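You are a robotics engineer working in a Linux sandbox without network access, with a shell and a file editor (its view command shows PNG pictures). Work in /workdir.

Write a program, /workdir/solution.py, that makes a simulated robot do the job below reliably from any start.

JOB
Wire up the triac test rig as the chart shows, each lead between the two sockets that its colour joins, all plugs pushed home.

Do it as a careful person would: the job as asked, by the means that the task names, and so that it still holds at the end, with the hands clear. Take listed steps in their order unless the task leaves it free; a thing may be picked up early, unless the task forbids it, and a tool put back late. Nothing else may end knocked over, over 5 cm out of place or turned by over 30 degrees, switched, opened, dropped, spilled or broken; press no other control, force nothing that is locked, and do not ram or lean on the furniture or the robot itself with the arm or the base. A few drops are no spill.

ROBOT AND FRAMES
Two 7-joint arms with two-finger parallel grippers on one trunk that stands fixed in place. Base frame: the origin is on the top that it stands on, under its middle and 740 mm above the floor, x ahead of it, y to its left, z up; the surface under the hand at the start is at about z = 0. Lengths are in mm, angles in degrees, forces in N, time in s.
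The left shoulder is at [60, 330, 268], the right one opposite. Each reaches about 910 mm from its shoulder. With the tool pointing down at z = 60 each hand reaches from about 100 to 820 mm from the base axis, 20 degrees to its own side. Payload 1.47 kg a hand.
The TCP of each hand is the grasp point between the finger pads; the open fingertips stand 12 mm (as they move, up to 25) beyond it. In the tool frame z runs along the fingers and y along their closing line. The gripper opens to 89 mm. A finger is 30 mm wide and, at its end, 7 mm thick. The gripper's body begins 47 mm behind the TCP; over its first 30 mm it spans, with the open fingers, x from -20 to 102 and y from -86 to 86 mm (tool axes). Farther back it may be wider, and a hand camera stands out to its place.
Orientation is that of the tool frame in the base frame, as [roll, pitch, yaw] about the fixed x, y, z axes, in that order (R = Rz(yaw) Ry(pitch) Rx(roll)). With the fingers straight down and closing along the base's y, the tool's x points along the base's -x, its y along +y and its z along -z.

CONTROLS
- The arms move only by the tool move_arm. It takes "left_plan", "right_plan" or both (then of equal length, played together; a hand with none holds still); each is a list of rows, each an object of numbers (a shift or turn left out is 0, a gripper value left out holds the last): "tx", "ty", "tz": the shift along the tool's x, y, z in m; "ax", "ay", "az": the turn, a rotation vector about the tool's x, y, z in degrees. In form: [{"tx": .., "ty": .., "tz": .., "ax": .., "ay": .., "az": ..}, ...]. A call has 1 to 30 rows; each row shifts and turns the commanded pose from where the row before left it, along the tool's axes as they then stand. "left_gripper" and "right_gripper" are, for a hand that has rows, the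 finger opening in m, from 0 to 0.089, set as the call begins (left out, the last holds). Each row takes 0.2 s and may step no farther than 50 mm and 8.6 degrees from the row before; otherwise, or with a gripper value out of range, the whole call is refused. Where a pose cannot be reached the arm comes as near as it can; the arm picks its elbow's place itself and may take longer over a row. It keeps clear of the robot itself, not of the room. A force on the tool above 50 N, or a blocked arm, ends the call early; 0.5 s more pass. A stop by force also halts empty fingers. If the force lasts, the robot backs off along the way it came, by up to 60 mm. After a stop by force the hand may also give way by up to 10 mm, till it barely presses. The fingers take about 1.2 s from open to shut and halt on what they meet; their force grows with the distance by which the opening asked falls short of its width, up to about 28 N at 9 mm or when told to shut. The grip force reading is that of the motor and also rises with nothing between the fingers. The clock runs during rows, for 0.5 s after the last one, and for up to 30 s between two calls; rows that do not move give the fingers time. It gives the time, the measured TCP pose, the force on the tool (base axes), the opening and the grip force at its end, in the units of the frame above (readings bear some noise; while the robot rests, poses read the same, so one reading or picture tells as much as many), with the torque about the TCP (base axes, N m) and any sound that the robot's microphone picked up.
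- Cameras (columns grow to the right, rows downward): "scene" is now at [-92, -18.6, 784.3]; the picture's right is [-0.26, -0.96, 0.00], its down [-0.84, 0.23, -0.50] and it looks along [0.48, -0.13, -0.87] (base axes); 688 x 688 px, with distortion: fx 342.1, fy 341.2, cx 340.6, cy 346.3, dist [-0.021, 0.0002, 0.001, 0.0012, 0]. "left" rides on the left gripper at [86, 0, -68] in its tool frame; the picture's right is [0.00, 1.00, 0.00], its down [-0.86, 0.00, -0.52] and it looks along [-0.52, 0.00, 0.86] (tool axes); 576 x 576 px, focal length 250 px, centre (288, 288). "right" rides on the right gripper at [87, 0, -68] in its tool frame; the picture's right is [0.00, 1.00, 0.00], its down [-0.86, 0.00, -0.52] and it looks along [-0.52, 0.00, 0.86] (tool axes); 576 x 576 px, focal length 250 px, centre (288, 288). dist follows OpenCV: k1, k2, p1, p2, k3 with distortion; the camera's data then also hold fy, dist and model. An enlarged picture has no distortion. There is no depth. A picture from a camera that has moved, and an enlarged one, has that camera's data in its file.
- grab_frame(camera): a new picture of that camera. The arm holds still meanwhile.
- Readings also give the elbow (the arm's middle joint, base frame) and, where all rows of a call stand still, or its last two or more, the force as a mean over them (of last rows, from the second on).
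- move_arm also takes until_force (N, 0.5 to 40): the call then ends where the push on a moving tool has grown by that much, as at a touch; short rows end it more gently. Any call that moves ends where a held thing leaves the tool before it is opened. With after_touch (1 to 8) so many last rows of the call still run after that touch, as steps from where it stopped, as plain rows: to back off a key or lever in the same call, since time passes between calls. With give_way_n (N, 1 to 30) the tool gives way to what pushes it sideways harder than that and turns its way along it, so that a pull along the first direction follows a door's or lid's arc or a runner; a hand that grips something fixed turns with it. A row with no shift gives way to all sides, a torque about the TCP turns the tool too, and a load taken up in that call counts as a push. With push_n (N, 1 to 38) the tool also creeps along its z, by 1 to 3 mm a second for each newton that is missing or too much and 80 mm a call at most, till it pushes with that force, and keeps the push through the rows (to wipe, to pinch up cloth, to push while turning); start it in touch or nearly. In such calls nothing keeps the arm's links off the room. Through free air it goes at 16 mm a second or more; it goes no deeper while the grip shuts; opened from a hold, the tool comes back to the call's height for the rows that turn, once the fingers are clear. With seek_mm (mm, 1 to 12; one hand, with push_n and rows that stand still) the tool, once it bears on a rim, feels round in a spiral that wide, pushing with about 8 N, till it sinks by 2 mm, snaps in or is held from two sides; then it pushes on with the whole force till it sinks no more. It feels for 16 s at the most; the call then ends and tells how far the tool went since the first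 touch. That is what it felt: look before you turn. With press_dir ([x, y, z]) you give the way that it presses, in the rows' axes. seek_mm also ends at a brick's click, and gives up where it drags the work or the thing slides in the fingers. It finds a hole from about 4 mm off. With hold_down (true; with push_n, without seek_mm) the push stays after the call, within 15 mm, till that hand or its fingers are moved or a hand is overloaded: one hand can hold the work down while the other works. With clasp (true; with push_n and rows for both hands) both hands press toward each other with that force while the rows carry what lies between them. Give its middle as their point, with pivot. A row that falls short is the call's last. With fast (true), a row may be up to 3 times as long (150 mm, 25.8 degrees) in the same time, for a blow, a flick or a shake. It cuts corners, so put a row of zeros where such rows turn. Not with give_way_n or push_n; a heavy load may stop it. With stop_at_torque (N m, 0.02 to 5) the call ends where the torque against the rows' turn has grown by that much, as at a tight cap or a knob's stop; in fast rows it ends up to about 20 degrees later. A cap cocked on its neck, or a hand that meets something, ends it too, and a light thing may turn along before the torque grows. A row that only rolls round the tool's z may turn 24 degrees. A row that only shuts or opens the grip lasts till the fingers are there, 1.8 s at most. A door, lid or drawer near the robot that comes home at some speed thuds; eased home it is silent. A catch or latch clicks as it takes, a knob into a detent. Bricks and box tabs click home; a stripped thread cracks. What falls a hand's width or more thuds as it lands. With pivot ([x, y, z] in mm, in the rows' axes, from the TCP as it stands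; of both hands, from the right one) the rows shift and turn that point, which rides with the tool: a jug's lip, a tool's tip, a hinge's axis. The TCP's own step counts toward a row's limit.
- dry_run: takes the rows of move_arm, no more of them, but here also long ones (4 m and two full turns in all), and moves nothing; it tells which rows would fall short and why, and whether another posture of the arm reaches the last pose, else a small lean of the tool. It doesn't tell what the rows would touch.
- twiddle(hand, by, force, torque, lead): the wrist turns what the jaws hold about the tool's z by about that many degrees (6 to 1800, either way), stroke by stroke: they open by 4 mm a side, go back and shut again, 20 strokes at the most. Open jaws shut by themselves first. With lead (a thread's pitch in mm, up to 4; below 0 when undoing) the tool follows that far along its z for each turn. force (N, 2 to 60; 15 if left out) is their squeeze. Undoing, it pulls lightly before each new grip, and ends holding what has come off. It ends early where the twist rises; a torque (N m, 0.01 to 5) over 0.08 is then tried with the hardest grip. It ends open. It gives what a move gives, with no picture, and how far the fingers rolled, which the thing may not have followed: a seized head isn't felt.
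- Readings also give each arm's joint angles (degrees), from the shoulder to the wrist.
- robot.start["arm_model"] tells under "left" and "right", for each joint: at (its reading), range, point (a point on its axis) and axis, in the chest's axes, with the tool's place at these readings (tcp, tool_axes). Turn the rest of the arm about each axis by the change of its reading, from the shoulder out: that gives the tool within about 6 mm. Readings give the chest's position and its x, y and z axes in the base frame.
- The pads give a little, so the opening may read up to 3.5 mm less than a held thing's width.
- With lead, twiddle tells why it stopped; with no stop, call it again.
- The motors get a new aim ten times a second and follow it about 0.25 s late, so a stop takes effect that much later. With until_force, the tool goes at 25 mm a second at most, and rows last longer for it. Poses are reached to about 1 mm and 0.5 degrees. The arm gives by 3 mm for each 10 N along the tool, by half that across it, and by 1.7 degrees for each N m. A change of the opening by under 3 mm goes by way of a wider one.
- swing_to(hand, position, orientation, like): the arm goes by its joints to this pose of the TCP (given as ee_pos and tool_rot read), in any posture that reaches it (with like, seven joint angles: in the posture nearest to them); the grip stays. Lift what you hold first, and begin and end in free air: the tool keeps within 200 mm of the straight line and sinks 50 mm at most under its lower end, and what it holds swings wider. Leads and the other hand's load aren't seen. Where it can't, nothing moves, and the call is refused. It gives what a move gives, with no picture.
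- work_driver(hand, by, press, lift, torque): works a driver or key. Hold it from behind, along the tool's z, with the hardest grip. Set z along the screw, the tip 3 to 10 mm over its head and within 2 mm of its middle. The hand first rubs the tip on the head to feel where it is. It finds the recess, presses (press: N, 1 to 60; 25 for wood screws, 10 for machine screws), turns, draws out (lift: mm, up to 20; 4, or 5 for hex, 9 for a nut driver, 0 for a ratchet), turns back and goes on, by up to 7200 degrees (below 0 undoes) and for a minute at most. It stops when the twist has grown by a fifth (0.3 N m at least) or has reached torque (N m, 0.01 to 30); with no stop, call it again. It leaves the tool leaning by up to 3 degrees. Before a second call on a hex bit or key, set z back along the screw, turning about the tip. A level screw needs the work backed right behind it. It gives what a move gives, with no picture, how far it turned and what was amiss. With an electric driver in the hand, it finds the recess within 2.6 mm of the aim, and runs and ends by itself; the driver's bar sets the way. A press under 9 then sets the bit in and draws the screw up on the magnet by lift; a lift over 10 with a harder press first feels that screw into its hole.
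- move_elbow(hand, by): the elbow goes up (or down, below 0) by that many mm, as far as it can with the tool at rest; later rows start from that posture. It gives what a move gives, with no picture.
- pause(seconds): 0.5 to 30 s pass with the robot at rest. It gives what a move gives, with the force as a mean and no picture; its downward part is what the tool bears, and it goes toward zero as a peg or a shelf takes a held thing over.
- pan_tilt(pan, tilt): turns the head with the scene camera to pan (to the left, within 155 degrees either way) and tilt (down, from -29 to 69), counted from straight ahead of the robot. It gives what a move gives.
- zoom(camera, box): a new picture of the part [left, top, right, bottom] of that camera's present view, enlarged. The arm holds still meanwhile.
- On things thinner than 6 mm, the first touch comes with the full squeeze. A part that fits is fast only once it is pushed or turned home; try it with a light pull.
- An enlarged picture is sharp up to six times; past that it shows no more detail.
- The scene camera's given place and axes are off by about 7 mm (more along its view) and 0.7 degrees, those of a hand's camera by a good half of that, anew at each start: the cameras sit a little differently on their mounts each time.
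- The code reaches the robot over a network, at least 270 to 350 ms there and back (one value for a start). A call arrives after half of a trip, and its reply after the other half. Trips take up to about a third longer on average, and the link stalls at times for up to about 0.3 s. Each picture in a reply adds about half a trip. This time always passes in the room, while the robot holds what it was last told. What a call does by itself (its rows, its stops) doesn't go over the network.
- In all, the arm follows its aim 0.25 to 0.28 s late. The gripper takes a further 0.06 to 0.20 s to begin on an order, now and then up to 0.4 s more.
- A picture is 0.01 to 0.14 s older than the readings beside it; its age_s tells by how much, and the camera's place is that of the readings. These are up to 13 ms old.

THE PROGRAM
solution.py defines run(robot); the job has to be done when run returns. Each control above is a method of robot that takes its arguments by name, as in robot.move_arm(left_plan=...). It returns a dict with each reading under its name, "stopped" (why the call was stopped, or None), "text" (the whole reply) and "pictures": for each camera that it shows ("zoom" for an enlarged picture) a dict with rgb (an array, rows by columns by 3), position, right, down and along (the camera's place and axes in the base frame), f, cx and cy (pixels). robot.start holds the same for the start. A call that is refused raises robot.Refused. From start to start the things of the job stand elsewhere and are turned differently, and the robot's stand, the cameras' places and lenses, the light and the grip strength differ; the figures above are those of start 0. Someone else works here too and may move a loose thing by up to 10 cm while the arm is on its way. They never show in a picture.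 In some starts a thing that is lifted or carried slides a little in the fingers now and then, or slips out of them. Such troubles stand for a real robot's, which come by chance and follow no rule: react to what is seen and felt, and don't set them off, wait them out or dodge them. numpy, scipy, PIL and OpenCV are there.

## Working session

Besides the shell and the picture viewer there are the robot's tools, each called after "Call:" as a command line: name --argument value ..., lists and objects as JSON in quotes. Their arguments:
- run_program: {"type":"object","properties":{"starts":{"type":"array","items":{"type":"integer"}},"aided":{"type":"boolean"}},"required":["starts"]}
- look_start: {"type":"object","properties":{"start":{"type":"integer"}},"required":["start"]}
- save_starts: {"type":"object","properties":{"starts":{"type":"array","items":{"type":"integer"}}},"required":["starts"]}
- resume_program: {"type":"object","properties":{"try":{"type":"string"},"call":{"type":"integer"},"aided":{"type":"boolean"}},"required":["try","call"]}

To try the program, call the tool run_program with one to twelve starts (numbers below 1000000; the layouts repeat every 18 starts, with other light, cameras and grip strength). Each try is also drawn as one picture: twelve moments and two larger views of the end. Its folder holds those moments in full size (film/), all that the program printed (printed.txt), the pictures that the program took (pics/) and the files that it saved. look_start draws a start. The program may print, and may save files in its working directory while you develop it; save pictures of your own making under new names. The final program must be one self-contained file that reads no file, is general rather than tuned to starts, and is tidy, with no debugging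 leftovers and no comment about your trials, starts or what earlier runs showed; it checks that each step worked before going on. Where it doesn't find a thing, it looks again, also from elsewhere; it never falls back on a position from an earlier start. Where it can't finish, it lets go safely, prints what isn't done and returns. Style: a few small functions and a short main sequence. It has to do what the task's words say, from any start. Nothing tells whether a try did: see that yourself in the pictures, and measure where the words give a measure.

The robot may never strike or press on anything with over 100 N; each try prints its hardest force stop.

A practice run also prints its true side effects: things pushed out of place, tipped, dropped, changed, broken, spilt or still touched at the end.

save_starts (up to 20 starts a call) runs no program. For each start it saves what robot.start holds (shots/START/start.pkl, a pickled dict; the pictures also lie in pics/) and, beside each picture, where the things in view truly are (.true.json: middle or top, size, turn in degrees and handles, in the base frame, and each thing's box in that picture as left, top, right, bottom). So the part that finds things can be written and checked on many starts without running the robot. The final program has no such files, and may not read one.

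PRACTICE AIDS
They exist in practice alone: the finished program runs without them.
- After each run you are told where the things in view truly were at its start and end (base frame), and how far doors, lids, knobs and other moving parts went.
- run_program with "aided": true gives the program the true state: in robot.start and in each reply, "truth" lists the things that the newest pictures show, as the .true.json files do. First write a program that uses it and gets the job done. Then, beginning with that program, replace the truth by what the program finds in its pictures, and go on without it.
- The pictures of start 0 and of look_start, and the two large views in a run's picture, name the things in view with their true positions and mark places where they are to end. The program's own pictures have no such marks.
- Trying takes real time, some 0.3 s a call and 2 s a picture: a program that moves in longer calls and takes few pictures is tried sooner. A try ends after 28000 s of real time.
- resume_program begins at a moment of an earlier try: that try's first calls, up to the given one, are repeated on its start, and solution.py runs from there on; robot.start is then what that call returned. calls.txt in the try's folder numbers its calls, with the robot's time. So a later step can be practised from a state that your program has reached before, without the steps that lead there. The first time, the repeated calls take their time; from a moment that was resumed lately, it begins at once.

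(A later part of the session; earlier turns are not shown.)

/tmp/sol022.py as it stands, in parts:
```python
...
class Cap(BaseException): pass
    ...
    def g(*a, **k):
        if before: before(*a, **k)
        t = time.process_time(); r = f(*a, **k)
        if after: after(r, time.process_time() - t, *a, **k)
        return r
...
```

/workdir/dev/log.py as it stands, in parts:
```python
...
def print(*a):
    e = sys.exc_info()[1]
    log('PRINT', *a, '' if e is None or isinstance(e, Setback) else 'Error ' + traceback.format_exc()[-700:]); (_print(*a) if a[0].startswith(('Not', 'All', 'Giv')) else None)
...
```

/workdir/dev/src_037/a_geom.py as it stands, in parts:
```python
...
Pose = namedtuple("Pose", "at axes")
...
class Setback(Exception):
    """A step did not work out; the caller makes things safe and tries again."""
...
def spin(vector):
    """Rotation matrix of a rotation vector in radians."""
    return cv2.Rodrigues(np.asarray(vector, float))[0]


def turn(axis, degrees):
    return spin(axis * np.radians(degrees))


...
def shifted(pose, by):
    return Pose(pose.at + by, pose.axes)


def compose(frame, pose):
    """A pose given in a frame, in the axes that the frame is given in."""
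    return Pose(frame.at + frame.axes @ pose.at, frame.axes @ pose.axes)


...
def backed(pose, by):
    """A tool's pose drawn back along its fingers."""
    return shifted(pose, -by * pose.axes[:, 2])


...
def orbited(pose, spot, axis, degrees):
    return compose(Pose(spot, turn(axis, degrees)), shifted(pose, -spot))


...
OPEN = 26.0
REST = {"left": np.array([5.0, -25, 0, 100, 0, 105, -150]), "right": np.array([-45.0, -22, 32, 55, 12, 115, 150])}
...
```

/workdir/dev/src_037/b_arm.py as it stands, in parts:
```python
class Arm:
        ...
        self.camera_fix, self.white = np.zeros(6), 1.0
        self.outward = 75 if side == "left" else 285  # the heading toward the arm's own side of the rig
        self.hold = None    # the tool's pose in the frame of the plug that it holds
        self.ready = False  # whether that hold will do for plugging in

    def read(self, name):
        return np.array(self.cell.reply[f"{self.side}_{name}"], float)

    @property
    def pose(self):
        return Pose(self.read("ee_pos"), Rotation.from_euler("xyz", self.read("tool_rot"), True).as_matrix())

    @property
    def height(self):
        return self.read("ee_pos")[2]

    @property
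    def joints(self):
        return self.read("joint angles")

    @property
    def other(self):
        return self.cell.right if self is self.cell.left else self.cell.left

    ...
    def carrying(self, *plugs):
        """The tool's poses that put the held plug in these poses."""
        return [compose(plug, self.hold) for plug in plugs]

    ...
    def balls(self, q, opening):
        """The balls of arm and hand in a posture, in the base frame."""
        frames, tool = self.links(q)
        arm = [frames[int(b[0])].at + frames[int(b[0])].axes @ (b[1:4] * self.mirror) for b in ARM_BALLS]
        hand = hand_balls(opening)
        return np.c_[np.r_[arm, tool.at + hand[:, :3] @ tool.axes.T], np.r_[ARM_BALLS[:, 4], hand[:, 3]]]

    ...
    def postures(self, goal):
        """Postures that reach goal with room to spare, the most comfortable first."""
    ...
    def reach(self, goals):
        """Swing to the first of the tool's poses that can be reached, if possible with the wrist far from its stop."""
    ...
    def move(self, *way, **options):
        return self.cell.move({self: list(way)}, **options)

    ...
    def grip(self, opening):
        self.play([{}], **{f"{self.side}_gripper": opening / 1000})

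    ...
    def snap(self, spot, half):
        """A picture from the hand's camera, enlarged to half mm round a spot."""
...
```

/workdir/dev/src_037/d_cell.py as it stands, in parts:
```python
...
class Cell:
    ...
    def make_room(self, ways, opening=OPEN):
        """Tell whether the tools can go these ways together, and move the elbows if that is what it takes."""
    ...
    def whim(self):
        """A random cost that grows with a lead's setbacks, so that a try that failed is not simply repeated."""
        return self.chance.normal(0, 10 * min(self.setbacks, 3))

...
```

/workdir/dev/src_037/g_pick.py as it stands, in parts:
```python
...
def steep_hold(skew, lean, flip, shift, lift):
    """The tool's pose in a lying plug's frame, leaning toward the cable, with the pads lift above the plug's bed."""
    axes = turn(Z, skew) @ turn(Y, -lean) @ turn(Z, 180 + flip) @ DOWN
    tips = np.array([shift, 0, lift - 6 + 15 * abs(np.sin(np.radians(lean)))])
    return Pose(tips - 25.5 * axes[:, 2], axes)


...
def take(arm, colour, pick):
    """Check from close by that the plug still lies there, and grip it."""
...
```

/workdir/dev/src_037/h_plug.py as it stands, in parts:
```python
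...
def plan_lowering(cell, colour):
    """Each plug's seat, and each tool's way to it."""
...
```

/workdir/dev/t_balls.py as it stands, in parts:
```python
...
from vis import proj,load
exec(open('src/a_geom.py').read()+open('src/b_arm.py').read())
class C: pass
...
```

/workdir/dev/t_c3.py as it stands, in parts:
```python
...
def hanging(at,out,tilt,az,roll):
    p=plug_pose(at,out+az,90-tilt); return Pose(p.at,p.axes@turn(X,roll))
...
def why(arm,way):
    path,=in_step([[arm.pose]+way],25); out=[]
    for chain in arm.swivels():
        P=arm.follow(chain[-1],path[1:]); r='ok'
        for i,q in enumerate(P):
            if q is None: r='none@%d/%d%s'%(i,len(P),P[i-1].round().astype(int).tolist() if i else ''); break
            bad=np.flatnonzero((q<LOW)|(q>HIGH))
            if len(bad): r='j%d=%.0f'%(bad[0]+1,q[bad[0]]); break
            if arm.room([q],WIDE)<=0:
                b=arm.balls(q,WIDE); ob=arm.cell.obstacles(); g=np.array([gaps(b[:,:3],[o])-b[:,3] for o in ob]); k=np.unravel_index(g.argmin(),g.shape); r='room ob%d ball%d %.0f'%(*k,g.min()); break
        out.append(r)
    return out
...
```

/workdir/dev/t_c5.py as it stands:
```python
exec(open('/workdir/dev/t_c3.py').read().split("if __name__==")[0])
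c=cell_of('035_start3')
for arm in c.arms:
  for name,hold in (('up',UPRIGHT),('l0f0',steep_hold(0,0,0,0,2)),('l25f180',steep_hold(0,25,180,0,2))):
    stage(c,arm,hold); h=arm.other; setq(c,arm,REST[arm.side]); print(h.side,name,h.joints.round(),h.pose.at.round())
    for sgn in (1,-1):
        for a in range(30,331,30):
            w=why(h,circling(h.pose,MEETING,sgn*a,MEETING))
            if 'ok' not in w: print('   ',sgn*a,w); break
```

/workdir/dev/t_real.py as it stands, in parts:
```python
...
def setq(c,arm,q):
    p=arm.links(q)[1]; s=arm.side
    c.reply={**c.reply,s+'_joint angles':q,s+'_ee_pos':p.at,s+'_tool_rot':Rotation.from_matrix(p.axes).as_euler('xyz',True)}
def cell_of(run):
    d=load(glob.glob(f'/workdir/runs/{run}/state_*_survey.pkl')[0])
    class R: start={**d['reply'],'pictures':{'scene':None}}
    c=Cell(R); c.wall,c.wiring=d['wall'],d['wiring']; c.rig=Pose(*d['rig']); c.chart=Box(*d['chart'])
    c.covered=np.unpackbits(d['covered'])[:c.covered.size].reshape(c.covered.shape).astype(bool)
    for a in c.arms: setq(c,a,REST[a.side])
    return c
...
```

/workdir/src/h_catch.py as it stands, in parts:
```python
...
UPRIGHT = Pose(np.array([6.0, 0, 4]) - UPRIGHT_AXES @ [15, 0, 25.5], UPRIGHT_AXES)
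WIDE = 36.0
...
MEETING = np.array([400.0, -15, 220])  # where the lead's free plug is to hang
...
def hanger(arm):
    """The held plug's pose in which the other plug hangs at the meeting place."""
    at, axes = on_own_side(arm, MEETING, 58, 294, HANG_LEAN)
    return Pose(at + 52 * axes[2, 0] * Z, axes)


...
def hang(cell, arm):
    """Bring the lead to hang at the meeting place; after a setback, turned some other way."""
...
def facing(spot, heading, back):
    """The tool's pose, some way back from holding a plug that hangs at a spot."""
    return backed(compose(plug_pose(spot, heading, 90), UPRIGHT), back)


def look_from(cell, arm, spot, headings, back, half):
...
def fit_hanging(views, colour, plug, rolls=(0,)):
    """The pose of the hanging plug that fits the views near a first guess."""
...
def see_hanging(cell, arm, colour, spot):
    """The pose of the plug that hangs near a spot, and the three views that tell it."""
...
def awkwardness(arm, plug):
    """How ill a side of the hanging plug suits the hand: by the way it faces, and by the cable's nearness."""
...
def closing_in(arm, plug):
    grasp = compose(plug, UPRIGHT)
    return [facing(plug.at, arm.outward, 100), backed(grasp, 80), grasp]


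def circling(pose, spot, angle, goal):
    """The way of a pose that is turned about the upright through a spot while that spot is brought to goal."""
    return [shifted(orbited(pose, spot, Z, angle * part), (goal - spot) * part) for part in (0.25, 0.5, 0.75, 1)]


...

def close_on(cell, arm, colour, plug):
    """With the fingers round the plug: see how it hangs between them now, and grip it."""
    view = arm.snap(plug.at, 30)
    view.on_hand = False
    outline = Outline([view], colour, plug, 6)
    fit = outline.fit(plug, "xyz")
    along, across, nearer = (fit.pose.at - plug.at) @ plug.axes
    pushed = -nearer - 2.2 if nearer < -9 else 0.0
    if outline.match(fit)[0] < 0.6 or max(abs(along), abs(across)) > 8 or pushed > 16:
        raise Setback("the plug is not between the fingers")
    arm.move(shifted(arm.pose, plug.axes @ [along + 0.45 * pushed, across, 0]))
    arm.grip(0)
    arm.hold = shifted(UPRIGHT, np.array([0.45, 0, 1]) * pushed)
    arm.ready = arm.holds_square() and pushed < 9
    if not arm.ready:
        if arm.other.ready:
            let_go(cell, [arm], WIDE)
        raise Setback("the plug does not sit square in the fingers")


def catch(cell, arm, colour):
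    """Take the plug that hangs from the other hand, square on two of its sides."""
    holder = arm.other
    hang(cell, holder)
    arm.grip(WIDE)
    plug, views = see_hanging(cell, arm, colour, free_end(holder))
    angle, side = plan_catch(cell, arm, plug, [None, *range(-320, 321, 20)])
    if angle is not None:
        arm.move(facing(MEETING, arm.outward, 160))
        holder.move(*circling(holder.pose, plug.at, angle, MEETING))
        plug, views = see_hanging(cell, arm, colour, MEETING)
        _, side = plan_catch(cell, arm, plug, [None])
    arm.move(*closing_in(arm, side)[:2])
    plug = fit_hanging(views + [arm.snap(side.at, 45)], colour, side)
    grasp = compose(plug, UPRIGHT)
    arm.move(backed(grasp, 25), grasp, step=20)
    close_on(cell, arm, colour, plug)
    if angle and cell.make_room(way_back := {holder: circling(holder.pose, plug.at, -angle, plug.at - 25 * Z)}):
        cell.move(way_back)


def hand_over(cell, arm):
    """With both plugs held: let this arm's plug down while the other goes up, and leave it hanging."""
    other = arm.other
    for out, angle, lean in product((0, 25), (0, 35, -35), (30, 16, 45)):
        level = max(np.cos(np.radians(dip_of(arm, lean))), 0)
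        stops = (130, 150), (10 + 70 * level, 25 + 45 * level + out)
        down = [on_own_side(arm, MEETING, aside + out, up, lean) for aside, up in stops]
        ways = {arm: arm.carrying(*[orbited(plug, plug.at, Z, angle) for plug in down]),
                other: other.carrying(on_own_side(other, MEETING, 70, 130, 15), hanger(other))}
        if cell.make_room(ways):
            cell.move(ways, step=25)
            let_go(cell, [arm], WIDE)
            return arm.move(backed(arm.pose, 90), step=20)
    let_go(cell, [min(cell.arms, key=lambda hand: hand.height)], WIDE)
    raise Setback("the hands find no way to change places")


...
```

View /workdir/runs/037_start206/film.png

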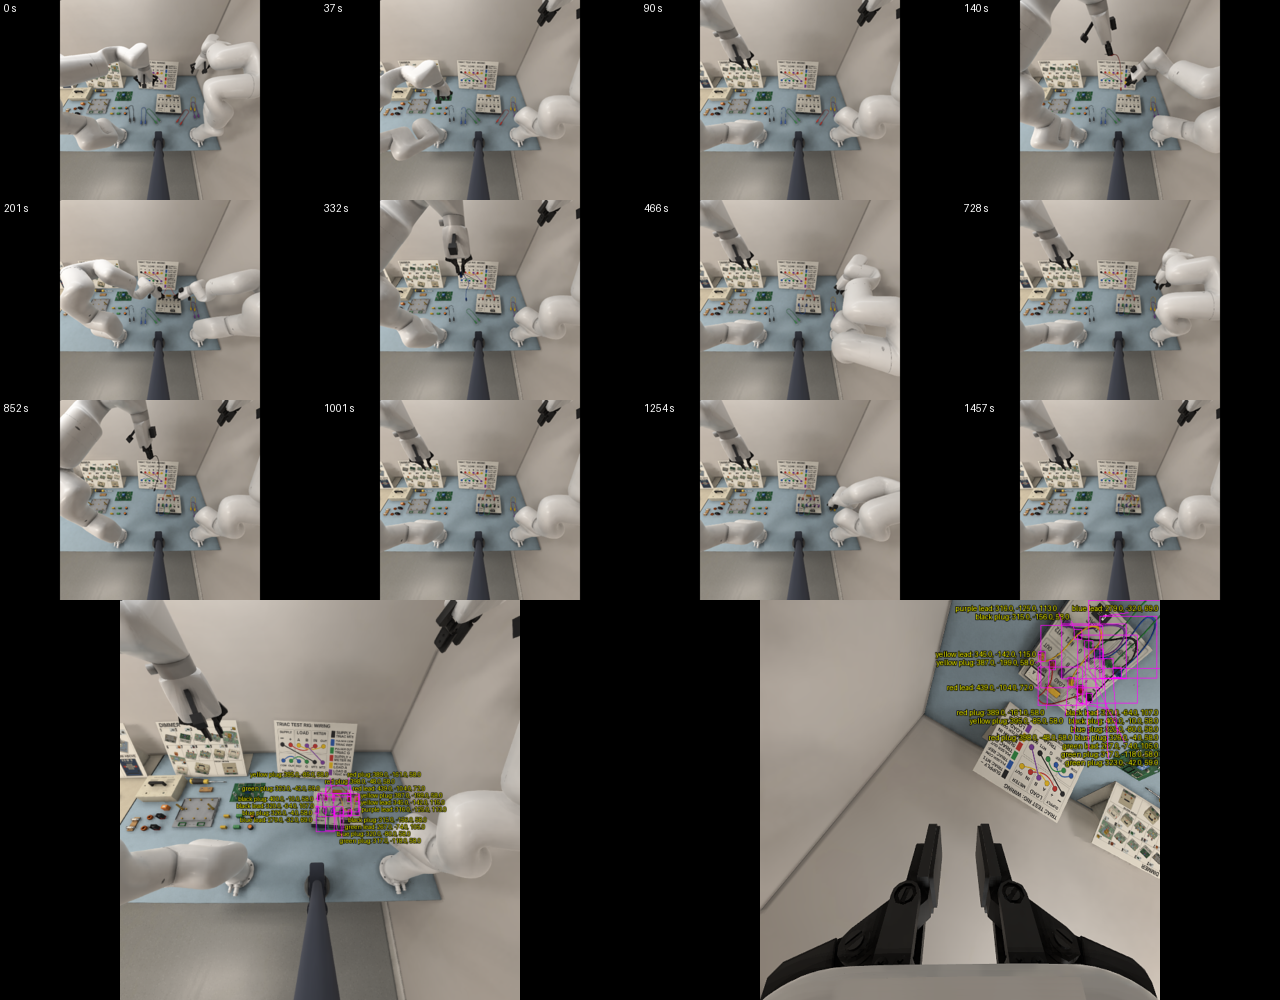

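View /workdir/runs/037_start207/film.png

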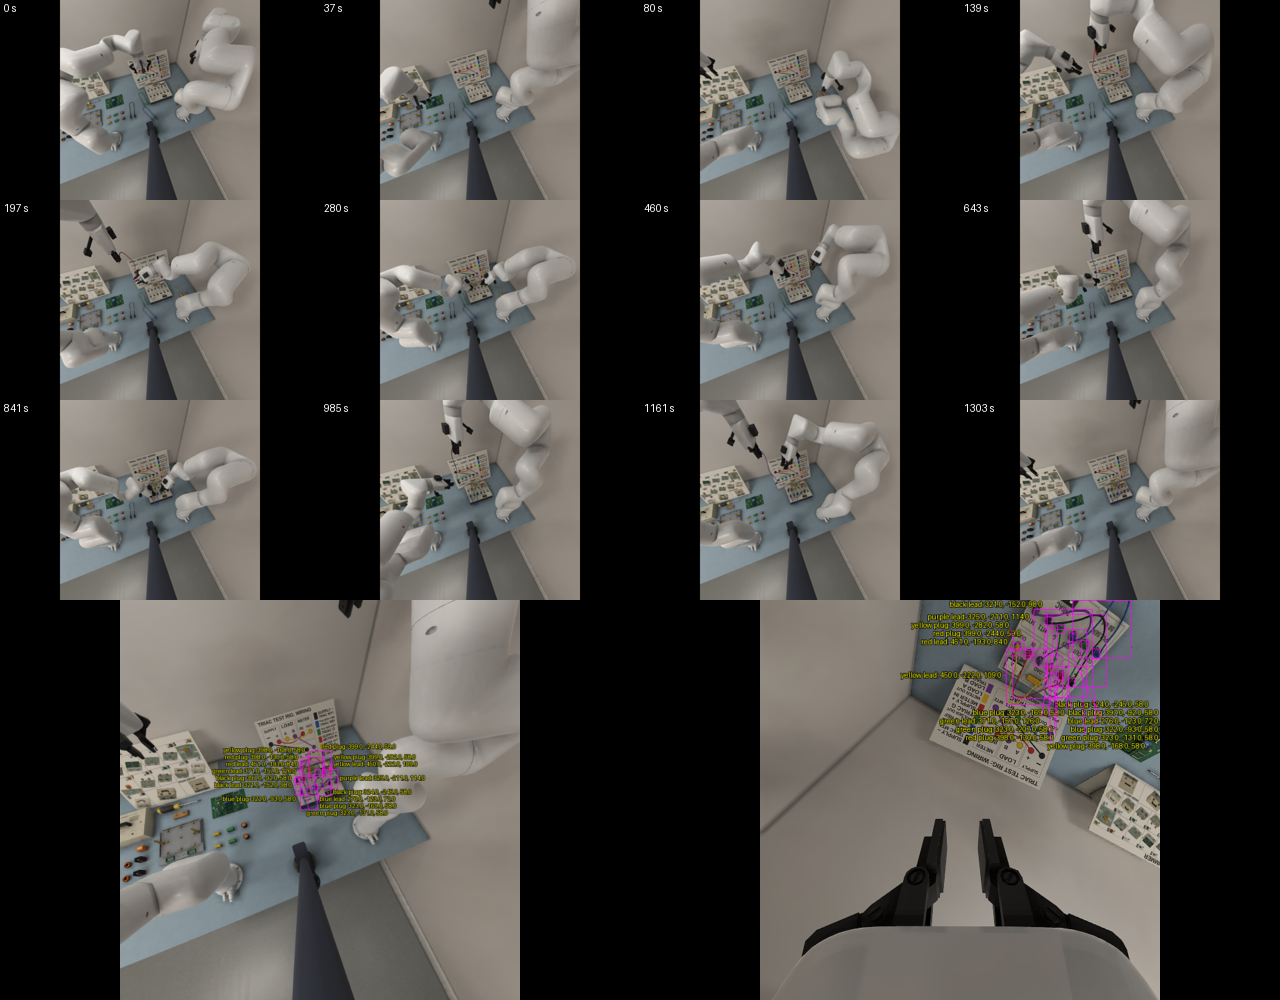

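```bash
cd /workdir; cat runs/037_start201/printed.txt | uniq -c; cat runs/037_start211/printed.txt | uniq -c; python dev/t_c5.py
```

```text
      1 The red lead: no plug is seen hanging.
      1 The red lead: the plug is not seen to hang still.
     28 The green lead: the plug hangs turned out of the hand's reach.
      1 Not done: the green lead.
     14 The red lead: the plug hangs turned out of the hand's reach.
      1 All leads are plugged in.
right up [ 18.  -2.  12.  76.  10. 103. 108.] [414. -67. 492.]
    60 ['j4=38', 'j4=38', 'j4=38', 'j4=37', 'j4=37', 'j4=36', 'j4=45', 'j4=36', 'j4=44']
    -90 ['j7=181', 'j7=173', 'j7=177', 'j7=177', 'j7=172', 'j7=176', 'room ob1 ball7 5', 'j7=174', 'room ob1 ball7 1']
right l0f0 [ 18.   2.  12.  65.  10. 110. 109.] [416. -75. 526.]
    30 ['j4=37', 'j4=37', 'j4=36', 'j4=36', 'j4=35', 'j4=35', 'j4=34', 'j4=35', 'j4=44']
    -90 ['j7=173', 'j7=175', 'j7=177', 'j7=173', 'j7=181', 'j7=177', 'j7=176', 'room ob1 ball7 7', 'room ob1 ball7 6']
right l25f180 [ 17.  -0.  13.  70.  10. 107. -72.] [416. -77. 511.]
    60 ['j4=38', 'j4=38', 'j4=38', 'j4=37', 'j4=38', 'j4=36', 'j4=37', 'j4=35', 'j4=35']
    -180 ['j4=44', 'j4=45', 'j4=44', 'j4=33', 'j4=42', 'room ob1 ball7 5', 'j4=40', 'room ob1 ball7 8', 'room ob1 ball7 4']
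left up [ 26.   2.   8.  72.   9. 103. 112.] [414.  37. 492.]
    90 ['j7=178', 'j7=173', 'j7=172', 'j7=173', 'j7=175', 'j7=177', 'j7=179', 'j7=175', 'j7=174']
    -60 ['j4=35', 'j4=35', 'j4=45', 'j4=34', 'j4=44', 'j4=44', 'j4=43', 'j4=44', 'j4=43']
left l0f0 [ 26.   6.   8.  60.   9. 111. 113.] [416.  45. 526.]
    90 ['j7=179', 'j7=172', 'j7=175', 'j7=175', 'j7=177', 'j7=179', 'j7=179', 'j7=177', 'j7=175']
    -30 ['j4=37', 'j4=36', 'j4=37', 'j4=35', 'j4=36', 'j4=34', 'j4=36', 'j4=44', 'j4=35']
left l25f180 [ 25.   3.   9.  66.   9. 107. -69.] [416.  47. 511.]
    150 ['j4=35', 'j4=34', 'j4=36', 'j4=34', 'j4=37', 'j4=44', 'j4=37', 'j4=37', 'none@1/20[113, 5, -86, 70, 15, 106, -65]']
    -30 ['j4=39', 'j4=39', 'j4=38', 'j4=38', 'j4=37', 'j4=38', 'j4=36', 'j4=37', 'j4=36']
```

```bash
cd /workdir; cat dev/ed.py; python - <<'EOF'
import re
p='src/h_catch.py'; s=open(p).read()
a=s.index('def circling'); b=s.index('def close_on')
s=s[:a]+'''def circling(pose, wrist, angle, shift):
    """The way of a pose that is turned about the upright through a wrist, and shifted meanwhile."""
    return [shifted(orbited(pose, wrist, Z, angle * part), shift * part) for part in (0.25, 0.5, 0.75, 1)]


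def plan_catch(cell, arm, plug, angles):
    """By which of the angles the other hand has to turn the lead (None: leave it), its way, and the side to take."""
    holder, choices = arm.other, []
    for angle, roll in product(angles, range(0, 360, 90)):
        turning = partial(circling, wrist=holder.wrist, angle=angle or 0, shift=(MEETING - plug.at) * (angle is not None))
        side = turning(Pose(plug.at, plug.axes @ turn(X, roll)))[-1]
        effort = 0 if angle is None else 20 + abs(angle) / 10 + cell.whim() / 3
        choices.append((awkwardness(arm, side) + effort, angle, turning(holder.pose), side))
    for cost, angle, way, side in sorted(choices, key=first_item):
        waiting = [] if angle is None else [facing(MEETING, arm.outward, 160)] * len(way)
        ways = {holder: way[:len(waiting)] + way[-1:] * 3, arm: waiting + closing_in(arm, side)}
        if cost < np.inf and cell.make_room(ways, WIDE):
            return angle, way, side
    raise Setback("the plug hangs turned out of the hand's reach")


def turn_back(cell, arm, angle):
    """With both plugs held: undo the turn that the other hand gave the lead, and follow below it."""
    holder, plug = arm.other, arm.plug
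    ways = {holder: circling(holder.pose, holder.wrist, -angle, -25 * Z),
            arm: [shifted(arm.pose, at - plug.at) for at, _ in circling(plug, holder.wrist, -angle, 0)]}
    if cell.make_room(ways):
        cell.move(ways)


'''+s[b:]
a=s.index('    angle, side = plan_catch'); b=s.index('def hand_over')
s=s[:a]+'''    angle, way, side = plan_catch(cell, arm, plug, [None, *range(-300, 301, 30)])
    if angle is not None:
        arm.move(facing(MEETING, arm.outward, 160))
        holder.move(*way)
        plug, views = see_hanging(cell, arm, colour, side.at)
        *_, side = plan_catch(cell, arm, plug, [None])
    arm.move(*closing_in(arm, side)[:2])
    plug = fit_hanging(views + [arm.snap(side.at, 45)], colour, side)
    grasp = compose(plug, UPRIGHT)
    arm.move(backed(grasp, 25), grasp, step=20)
    close_on(cell, arm, colour, plug)
    if angle:
        turn_back(cell, arm, angle)


'''+s[b:]
open(p,'w').write(s)
p='src/b_arm.py'; s=open(p).read()
s=s.replace('''    @property
    def joints(self):''','''    @property
    def wrist(self):
        return backed(self.pose, 150).at

    @property
    def joints(self):''')
open(p,'w').write(s)
EOF
cat > dev/t_c4.py <<'EOF'
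exec(open('/workdir/dev/t_c3.py').read().split("if __name__==")[0])
rng=np.random.default_rng(int(sys.argv[1])); N=int(sys.argv[2]); AZ=float(sys.argv[3]) if len(sys.argv)>3 else 180
cells=[cell_of(r) for r in ('026_start85','035_start3','036_start123','036_start108','031_start91','031_start106')]
bad=0
for n in range(N):
    c=cells[n%6]; arm=c.arms[rng.integers(2)]; h=arm.other; first=rng.random()<.4; c.plugged={}
    lean,flip=rng.choice([0,25,45]),rng.choice([0,180]); hold=steep_hold(rng.choice([0,20,-35]),lean,flip,0,2) if first else UPRIGHT
    tilt,az,roll=rng.choice([25,32,40,53]),rng.uniform(-AZ,AZ),rng.uniform(0,90)
    try:
        for a in c.arms: setq(c,a,REST[a.side]); a.hold=None
        h.hold=hold; P=h.postures(h.carrying(hanger(h))[0])
        if not P: continue
        setq(c,h,P[0]); c.setbacks=1; hang(c,h); c.setbacks=0
        def looks(s): arm.reach([facing(s,arm.outward,160)]); look_from(c,arm,s,(32,22,14),150,115); look_from(c,arm,p.at,(-32,-22,-14),90,50)
        p=hanging(MEETING+rng.normal(0,12,3),arm.outward,tilt,az,roll); t0=time.time(); step='look1'; angle=None; looks(MEETING); step='plan'
        angle,way,side=plan_catch(c,arm,p,[None,*range(-300,301,30)]); dt=time.time()-t0
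        if angle is not None:
            step='turn'; arm.move(facing(MEETING,arm.outward,160)); h.move(*way); p=Pose(side.at+rng.normal(0,3,3),spin(rng.normal(0,.03,3))@side.axes); step='look2'; looks(side.at)
            step='plan2'; *_,side=plan_catch(c,arm,p,[None])
        arm.move(*closing_in(arm,side)); arm.hold=UPRIGHT; arm.grip(0); step='back'; q0=h.joints
        if angle: turn_back(c,arm,angle)
        back=abs(h.joints-q0).max()>1
        step='next back=%s'%back
        hand_over(c,h) if first else plan_lowering(c,rng.choice(['red','green','purple']))
        r='ok %.1fs awk %.0f back %s'%(dt,awkwardness(arm,side),back)
    except (Setback,IndexError) as e: import traceback; r='FAIL %s %s %.1fs'%(step,e if isinstance(e,Setback) else traceback.format_exc()[-500:],time.time()-t0); bad+=1
    print(arm.side,'first l%d f%d'%(lean,flip) if first else 'second','tilt',tilt,'az %.0f roll %.0f'%(az,roll),'angle',angle,r,flush=True)
print('bad',bad,'of',N)
EOF
nproc; for s in 1 2; do timeout 200 python dev/t_c4.py $s 24 60 > /tmp/c4_$s.txt 2>&1 & done; wait; cat /tmp/c4_1.txt /tmp/c4_2.txt
```

```text
import re
def sub(f,a,b):
    s=open(f).read(); assert s.count(a)==1,(f,a,s.count(a)); open(f,'w').write(s.replace(a,b))
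def between(f,a,b,new):
    s=open(f).read(); i=s.index(a); j=s.index(b,i) if b else len(s); open(f,'w').write(s[:i]+new+s[j:])
2
left second tilt 25 az 54 roll 28 angle 120 ok 1.3s awk 5 back True
left second tilt 32 az -36 roll 24 angle -90 ok 0.4s awk 5 back True
left second tilt 25 az 15 roll 70 angle 120 FAIL next back=True the hands find no way to the sockets 4.2s
left second tilt 40 az 30 roll 13 angle 120 FAIL look2 the hand cannot get round the hanging plug 1.5s
right second tilt 40 az -59 roll 58 angle -60 ok 2.1s awk 22 back True
left second tilt 40 az -57 roll 61 angle None ok 0.3s awk 30 back False
right first l45 f180 tilt 25 az 40 roll 6 angle None ok 0.3s awk 33 back False
right second tilt 25 az -12 roll 1 angle -210 ok 2.1s awk 6 back False
right second tilt 53 az -36 roll 90 angle -120 ok 0.3s awk 9 back True
left second tilt 40 az 41 roll 65 angle -90 FAIL plan2 the plug hangs turned out of the hand's reach 5.3s
left second tilt 53 az 31 roll 54 angle 120 FAIL look2 the hand cannot get round the hanging plug 1.7s
right second tilt 40 az -42 roll 87 angle -120 ok 0.3s awk 5 back True
right second tilt 40 az -13 roll 85 angle -180 ok 1.0s awk 5 back True
left second tilt 32 az 30 roll 40 angle 90 ok 0.3s awk 8 back True
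left second tilt 25 az -15 roll 43 angle -60 ok 0.6s awk 14 back True
left second tilt 32 az -51 roll 87 angle None ok 0.6s awk 37 back False
left first l45 f180 tilt 40 az 26 roll 25 angle -150 ok 0.3s awk 6 back True
left second tilt 32 az -57 roll 11 angle -60 ok 0.5s awk 9 back True
left first l25 f0 tilt 40 az -41 roll 35 angle -90 ok 0.3s awk 7 back True
right first l0 f0 tilt 53 az 30 roll 30 angle -210 FAIL look2 the hand cannot get round the hanging plug 3.4s
right first l25 f180 tilt 40 az -56 roll 73 angle 180 FAIL next back=True the hands find no way to change places 2.8s
right second tilt 53 az -52 roll 15 angle -90 ok 0.3s awk 7 back False
right second tilt 40 az -30 roll 36 angle -90 ok 0.4s awk 7 back True
bad 6 of 24
right first l0 f0 tilt 32 az 12 roll 66 angle 120 ok 0.6s awk 3 back True
left second tilt 53 az -13 roll 17 angle 210 ok 2.6s awk 6 back True
left first l0 f0 tilt 40 az 42 roll 58 angle 90 ok 0.3s awk 6 back True
right second tilt 53 az -34 roll 9 angle -120 ok 0.8s awk 9 back True
right first l25 f180 tilt 32 az 12 roll 10 angle 150 ok 0.6s awk 5 back True
left second tilt 25 az 56 roll 20 angle 120 ok 0.7s awk 4 back True
right first l45 f180 tilt 40 az -6 roll 29 angle 210 ok 0.9s awk 4 back True
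right second tilt 40 az 55 roll 5 angle None ok 0.8s awk 44 back False
right first l0 f0 tilt 25 az 48 roll 78 angle None ok 1.1s awk 39 back False
right second tilt 25 az 14 roll 35 angle -120 FAIL look2 the hand cannot get round the hanging plug 1.0s
left second tilt 40 az 6 roll 26 angle -90 ok 1.2s awk 12 back True
left second tilt 25 az 17 roll 32 angle 90 ok 0.8s awk 12 back True
left second tilt 53 az 29 roll 88 angle 180 FAIL look2 the hand cannot get round the hanging plug 3.2s
right second tilt 25 az 46 roll 10 angle None ok 0.3s awk 29 back False
right second tilt 40 az 29 roll 4 angle -210 ok 1.7s awk 4 back True
left second tilt 40 az -26 roll 88 angle 210 ok 2.3s awk 5 back True
left second tilt 53 az 59 roll 22 angle 120 FAIL look2 the hand cannot get round the hanging plug 0.6s
right second tilt 25 az 3 roll 38 angle 90 ok 0.4s awk 12 back True
right first l0 f180 tilt 40 az -5 roll 25 angle -120 ok 0.3s awk 7 back False
right first l0 f0 tilt 53 az -16 roll 59 angle 120 ok 0.5s awk 13 back False
left second tilt 25 az 47 roll 27 angle 60 ok 1.6s awk 7 back True
right first l25 f0 tilt 25 az -40 roll 11 angle -120 ok 0.3s awk 2 back True
left second tilt 32 az -6 roll 65 angle 180 ok 1.7s awk 4 back True
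bad 3 of 24
```

```bash
cd /workdir; python - <<'EOF'
s=open('dev/t_c4.py').read()
s=s.replace("bad+=1\n","bad+=1; r+=str([side.at.round(),arm.joints.round(),[why(arm,[facing(side.at,arm.outward+hd,bk)])[:3] for hd,bk in ((14,150),(-14,90))]]) if step=='look2' else ''\n")
s=s.replace("        step='next back=%s'%back\n","        step='next back=%s'%back\n        if angle and not back: print('   noback',h.joints.round(),why(h,circling(h.pose,h.wrist,-angle,-25*Z))[:2],arm.joints.round(),why(arm,[shifted(arm.pose, at - arm.plug.at) for at, _ in circling(arm.plug, h.wrist, -angle, 0)])[:2])\n")
open('dev/t_c6.py','w').write(s)
EOF
for s in 1 2; do timeout 200 python dev/t_c6.py $s 24 60 > /tmp/c4_$s.txt 2>&1 & done; wait; cat /tmp/c4_1.txt /tmp/c4_2.txt | grep -A1 -E "FAIL|noback"
```

```text
left second tilt 25 az 15 roll 70 angle 120 FAIL next back=True the hands find no way to the sockets 4.3s
left second tilt 40 az 30 roll 13 angle 120 FAIL look2 the hand cannot get round the hanging plug 1.1s[array([ 344., -159.,  220.]), array([ 20., -30.,  27., 132.,  40.,  46., 134.]), [['ok', 'ok', 'ok'], ['room ob0 ball0 192', 'room ob0 ball0 192', 'room ob0 ball0 192']]]
right second tilt 40 az -59 roll 58 angle -60 ok 2.1s awk 22 back True
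--
   noback [ 19.  11.  27.  55. -17. 114. -96.] ['j4=44', 'j4=44'] [ 26.   3.  18. 128. 124.  21.  43.] ['room ob1 ball7 5', 'ok']
right second tilt 25 az -12 roll 1 angle -210 ok 1.8s awk 6 back False
--
left second tilt 40 az 41 roll 65 angle -90 FAIL plan2 the plug hangs turned out of the hand's reach 5.8s
left second tilt 53 az 31 roll 54 angle 120 FAIL look2 the hand cannot get round the hanging plug 1.7s[array([ 380., -135.,  220.]), array([ 20., -27.,  22., 131.,  39.,  47., 129.]), [['ok', 'ok', 'ok'], ['room ob8 ball19 181', 'room ob8 ball19 181', 'room ob8 ball19 181']]]
right second tilt 40 az -42 roll 87 angle -120 ok 0.3s awk 5 back True
--
right first l0 f0 tilt 53 az 30 roll 30 angle -210 FAIL look2 the hand cannot get round the hanging plug 3.2s[array([400., 156., 220.]), array([24., 30., 11., 61., 31., 97., 79.]), [['ok', 'ok', 'ok'], ['room ob2 ball16 146', 'room ob8 ball19 174', 'room ob2 ball16 147']]]
right first l25 f180 tilt 40 az -56 roll 73 angle 180 FAIL next back=True the hands find no way to change places 2.8s
   noback [ 25.   6.  12.  65.   3. 118.  22.] ['ok', 'ok'] [ -0.  31.  29. 113.  66.  90.  53.] ['room ob8 ball16 4', 'room ob1 ball7 6']
right second tilt 53 az -52 roll 15 angle -90 ok 0.3s awk 7 back False
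--
right second tilt 25 az 14 roll 35 angle -120 FAIL look2 the hand cannot get round the hanging plug 0.9s[array([374., 108., 220.]), array([ 13., -10.,  15., 113.,  41.,  73.,  92.]), [['room ob1 ball7 104', 'room ob1 ball7 101', 'room ob1 ball7 106'], ['ok', 'ok', 'ok']]]
left second tilt 40 az 6 roll 26 angle -90 ok 1.1s awk 12 back True
--
left second tilt 53 az 29 roll 88 angle 180 FAIL look2 the hand cannot get round the hanging plug 3.1s[array([ 447., -164.,  220.]), array([22.,  8.,  9., 93., 36., 71., 97.]), [['room ob0 ball0 192', 'room ob0 ball0 192', 'room ob0 ball0 192'], ['ok', 'ok', 'ok']]]
right second tilt 25 az 46 roll 10 angle None ok 0.3s awk 29 back False
--
left second tilt 53 az 59 roll 22 angle 120 FAIL look2 the hand cannot get round the hanging plug 1.0s[array([ 393., -120.,  220.]), array([ 18., -27.,  21., 131.,  40.,  48., 126.]), [['ok', 'ok', 'ok'], ['room ob8 ball19 152', 'room ob8 ball19 152', 'room ob8 ball19 152']]]
right second tilt 25 az 3 roll 38 angle 90 ok 0.7s awk 12 back True
   noback [ 150.  -22.  -82.   62.  -17.  126. -134.] ['ok', 'ok'] [  3.  25.  32. 112.  54.  89.  67.] ['room ob8 ball16 -11', 'room ob1 ball7 7']
right first l0 f180 tilt 40 az -5 roll 25 angle -120 ok 0.3s awk 7 back False
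   noback [  86.   34. -102.   52.   39.  118.  168.] ['ok', 'ok'] [ 19.  10.  20. 134. 171.  49. -24.] ['j5=175', 'j5=175']
right first l0 f0 tilt 53 az -16 roll 59 angle 120 ok 0.4s awk 13 back False
```

```bash
cd /workdir; python - <<'EOF'
s=open('dev/t_c3.py').read()
s=s.replace("r='room ob%d ball%d %.0f'%(*k,g.min()); break","r='room ob%d ball%d %.0f'%(*k,g.min()); o=arm.other.balls(arm.other.joints,OPEN); d=np.linalg.norm(b[:,None,:3]-o[None,:,:3],axis=-1)-b[:,None,3]-o[None,:,3]; k=np.unravel_index(d.argmin(),d.shape); r+=' other %d-%d %.0f %s %s'%(*k,d.min(),b[k[0]].round(),o[k[1]].round()); break")
open('dev/t_c3.py','w').write(s)
EOF
sed -i 's/\[:3\] for hd/[:1] for hd/' dev/t_c6.py
for s in 1 2; do timeout 200 python dev/t_c6.py $s 20 60 > /tmp/c4_$s.txt 2>&1 & done; wait; cat /tmp/c4_1.txt /tmp/c4_2.txt | grep -E "FAIL look"
```

```text
left second tilt 40 az 30 roll 13 angle 120 FAIL look2 the hand cannot get round the hanging plug 1.5s[array([ 344., -159.,  220.]), array([ 20., -30.,  27., 132.,  40.,  46., 134.]), [['ok'], ['room ob0 ball0 192 other 16-19 16 [444.  33. 521.  50.] [468. -49. 553.  25.]']]]
left second tilt 53 az 31 roll 54 angle 120 FAIL look2 the hand cannot get round the hanging plug 1.8s[array([ 380., -135.,  220.]), array([ 20., -27.,  22., 131.,  39.,  47., 129.]), [['ok'], ['room ob8 ball19 181 other 16-19 16 [479.  57. 521.  50.] [479. -27. 557.  25.]']]]
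right second tilt 25 az 14 roll 35 angle -120 FAIL look2 the hand cannot get round the hanging plug 1.1s[array([374., 108., 220.]), array([ 13., -10.,  15., 113.,  41.,  73.,  92.]), [['room ob1 ball7 104 other 17-19 14 [481. -84. 525.  48.] [477.  -1. 547.  25.]'], ['ok']]]
left second tilt 53 az 29 roll 88 angle 180 FAIL look2 the hand cannot get round the hanging plug 2.9s[array([ 447., -164.,  220.]), array([22.,  8.,  9., 93., 36., 71., 97.]), [['room ob0 ball0 192 other 17-19 15 [451.  56. 525.  48.] [404. -15. 546.  25.]'], ['ok']]]
left second tilt 53 az 59 roll 22 angle 120 FAIL look2 the hand cannot get round the hanging plug 1.0s[array([ 393., -120.,  220.]), array([ 18., -27.,  21., 131.,  40.,  48., 126.]), [['ok'], ['room ob8 ball19 152 other 16-19 17 [492.  72. 521.  50.] [481. -15. 549.  25.]']]]
```

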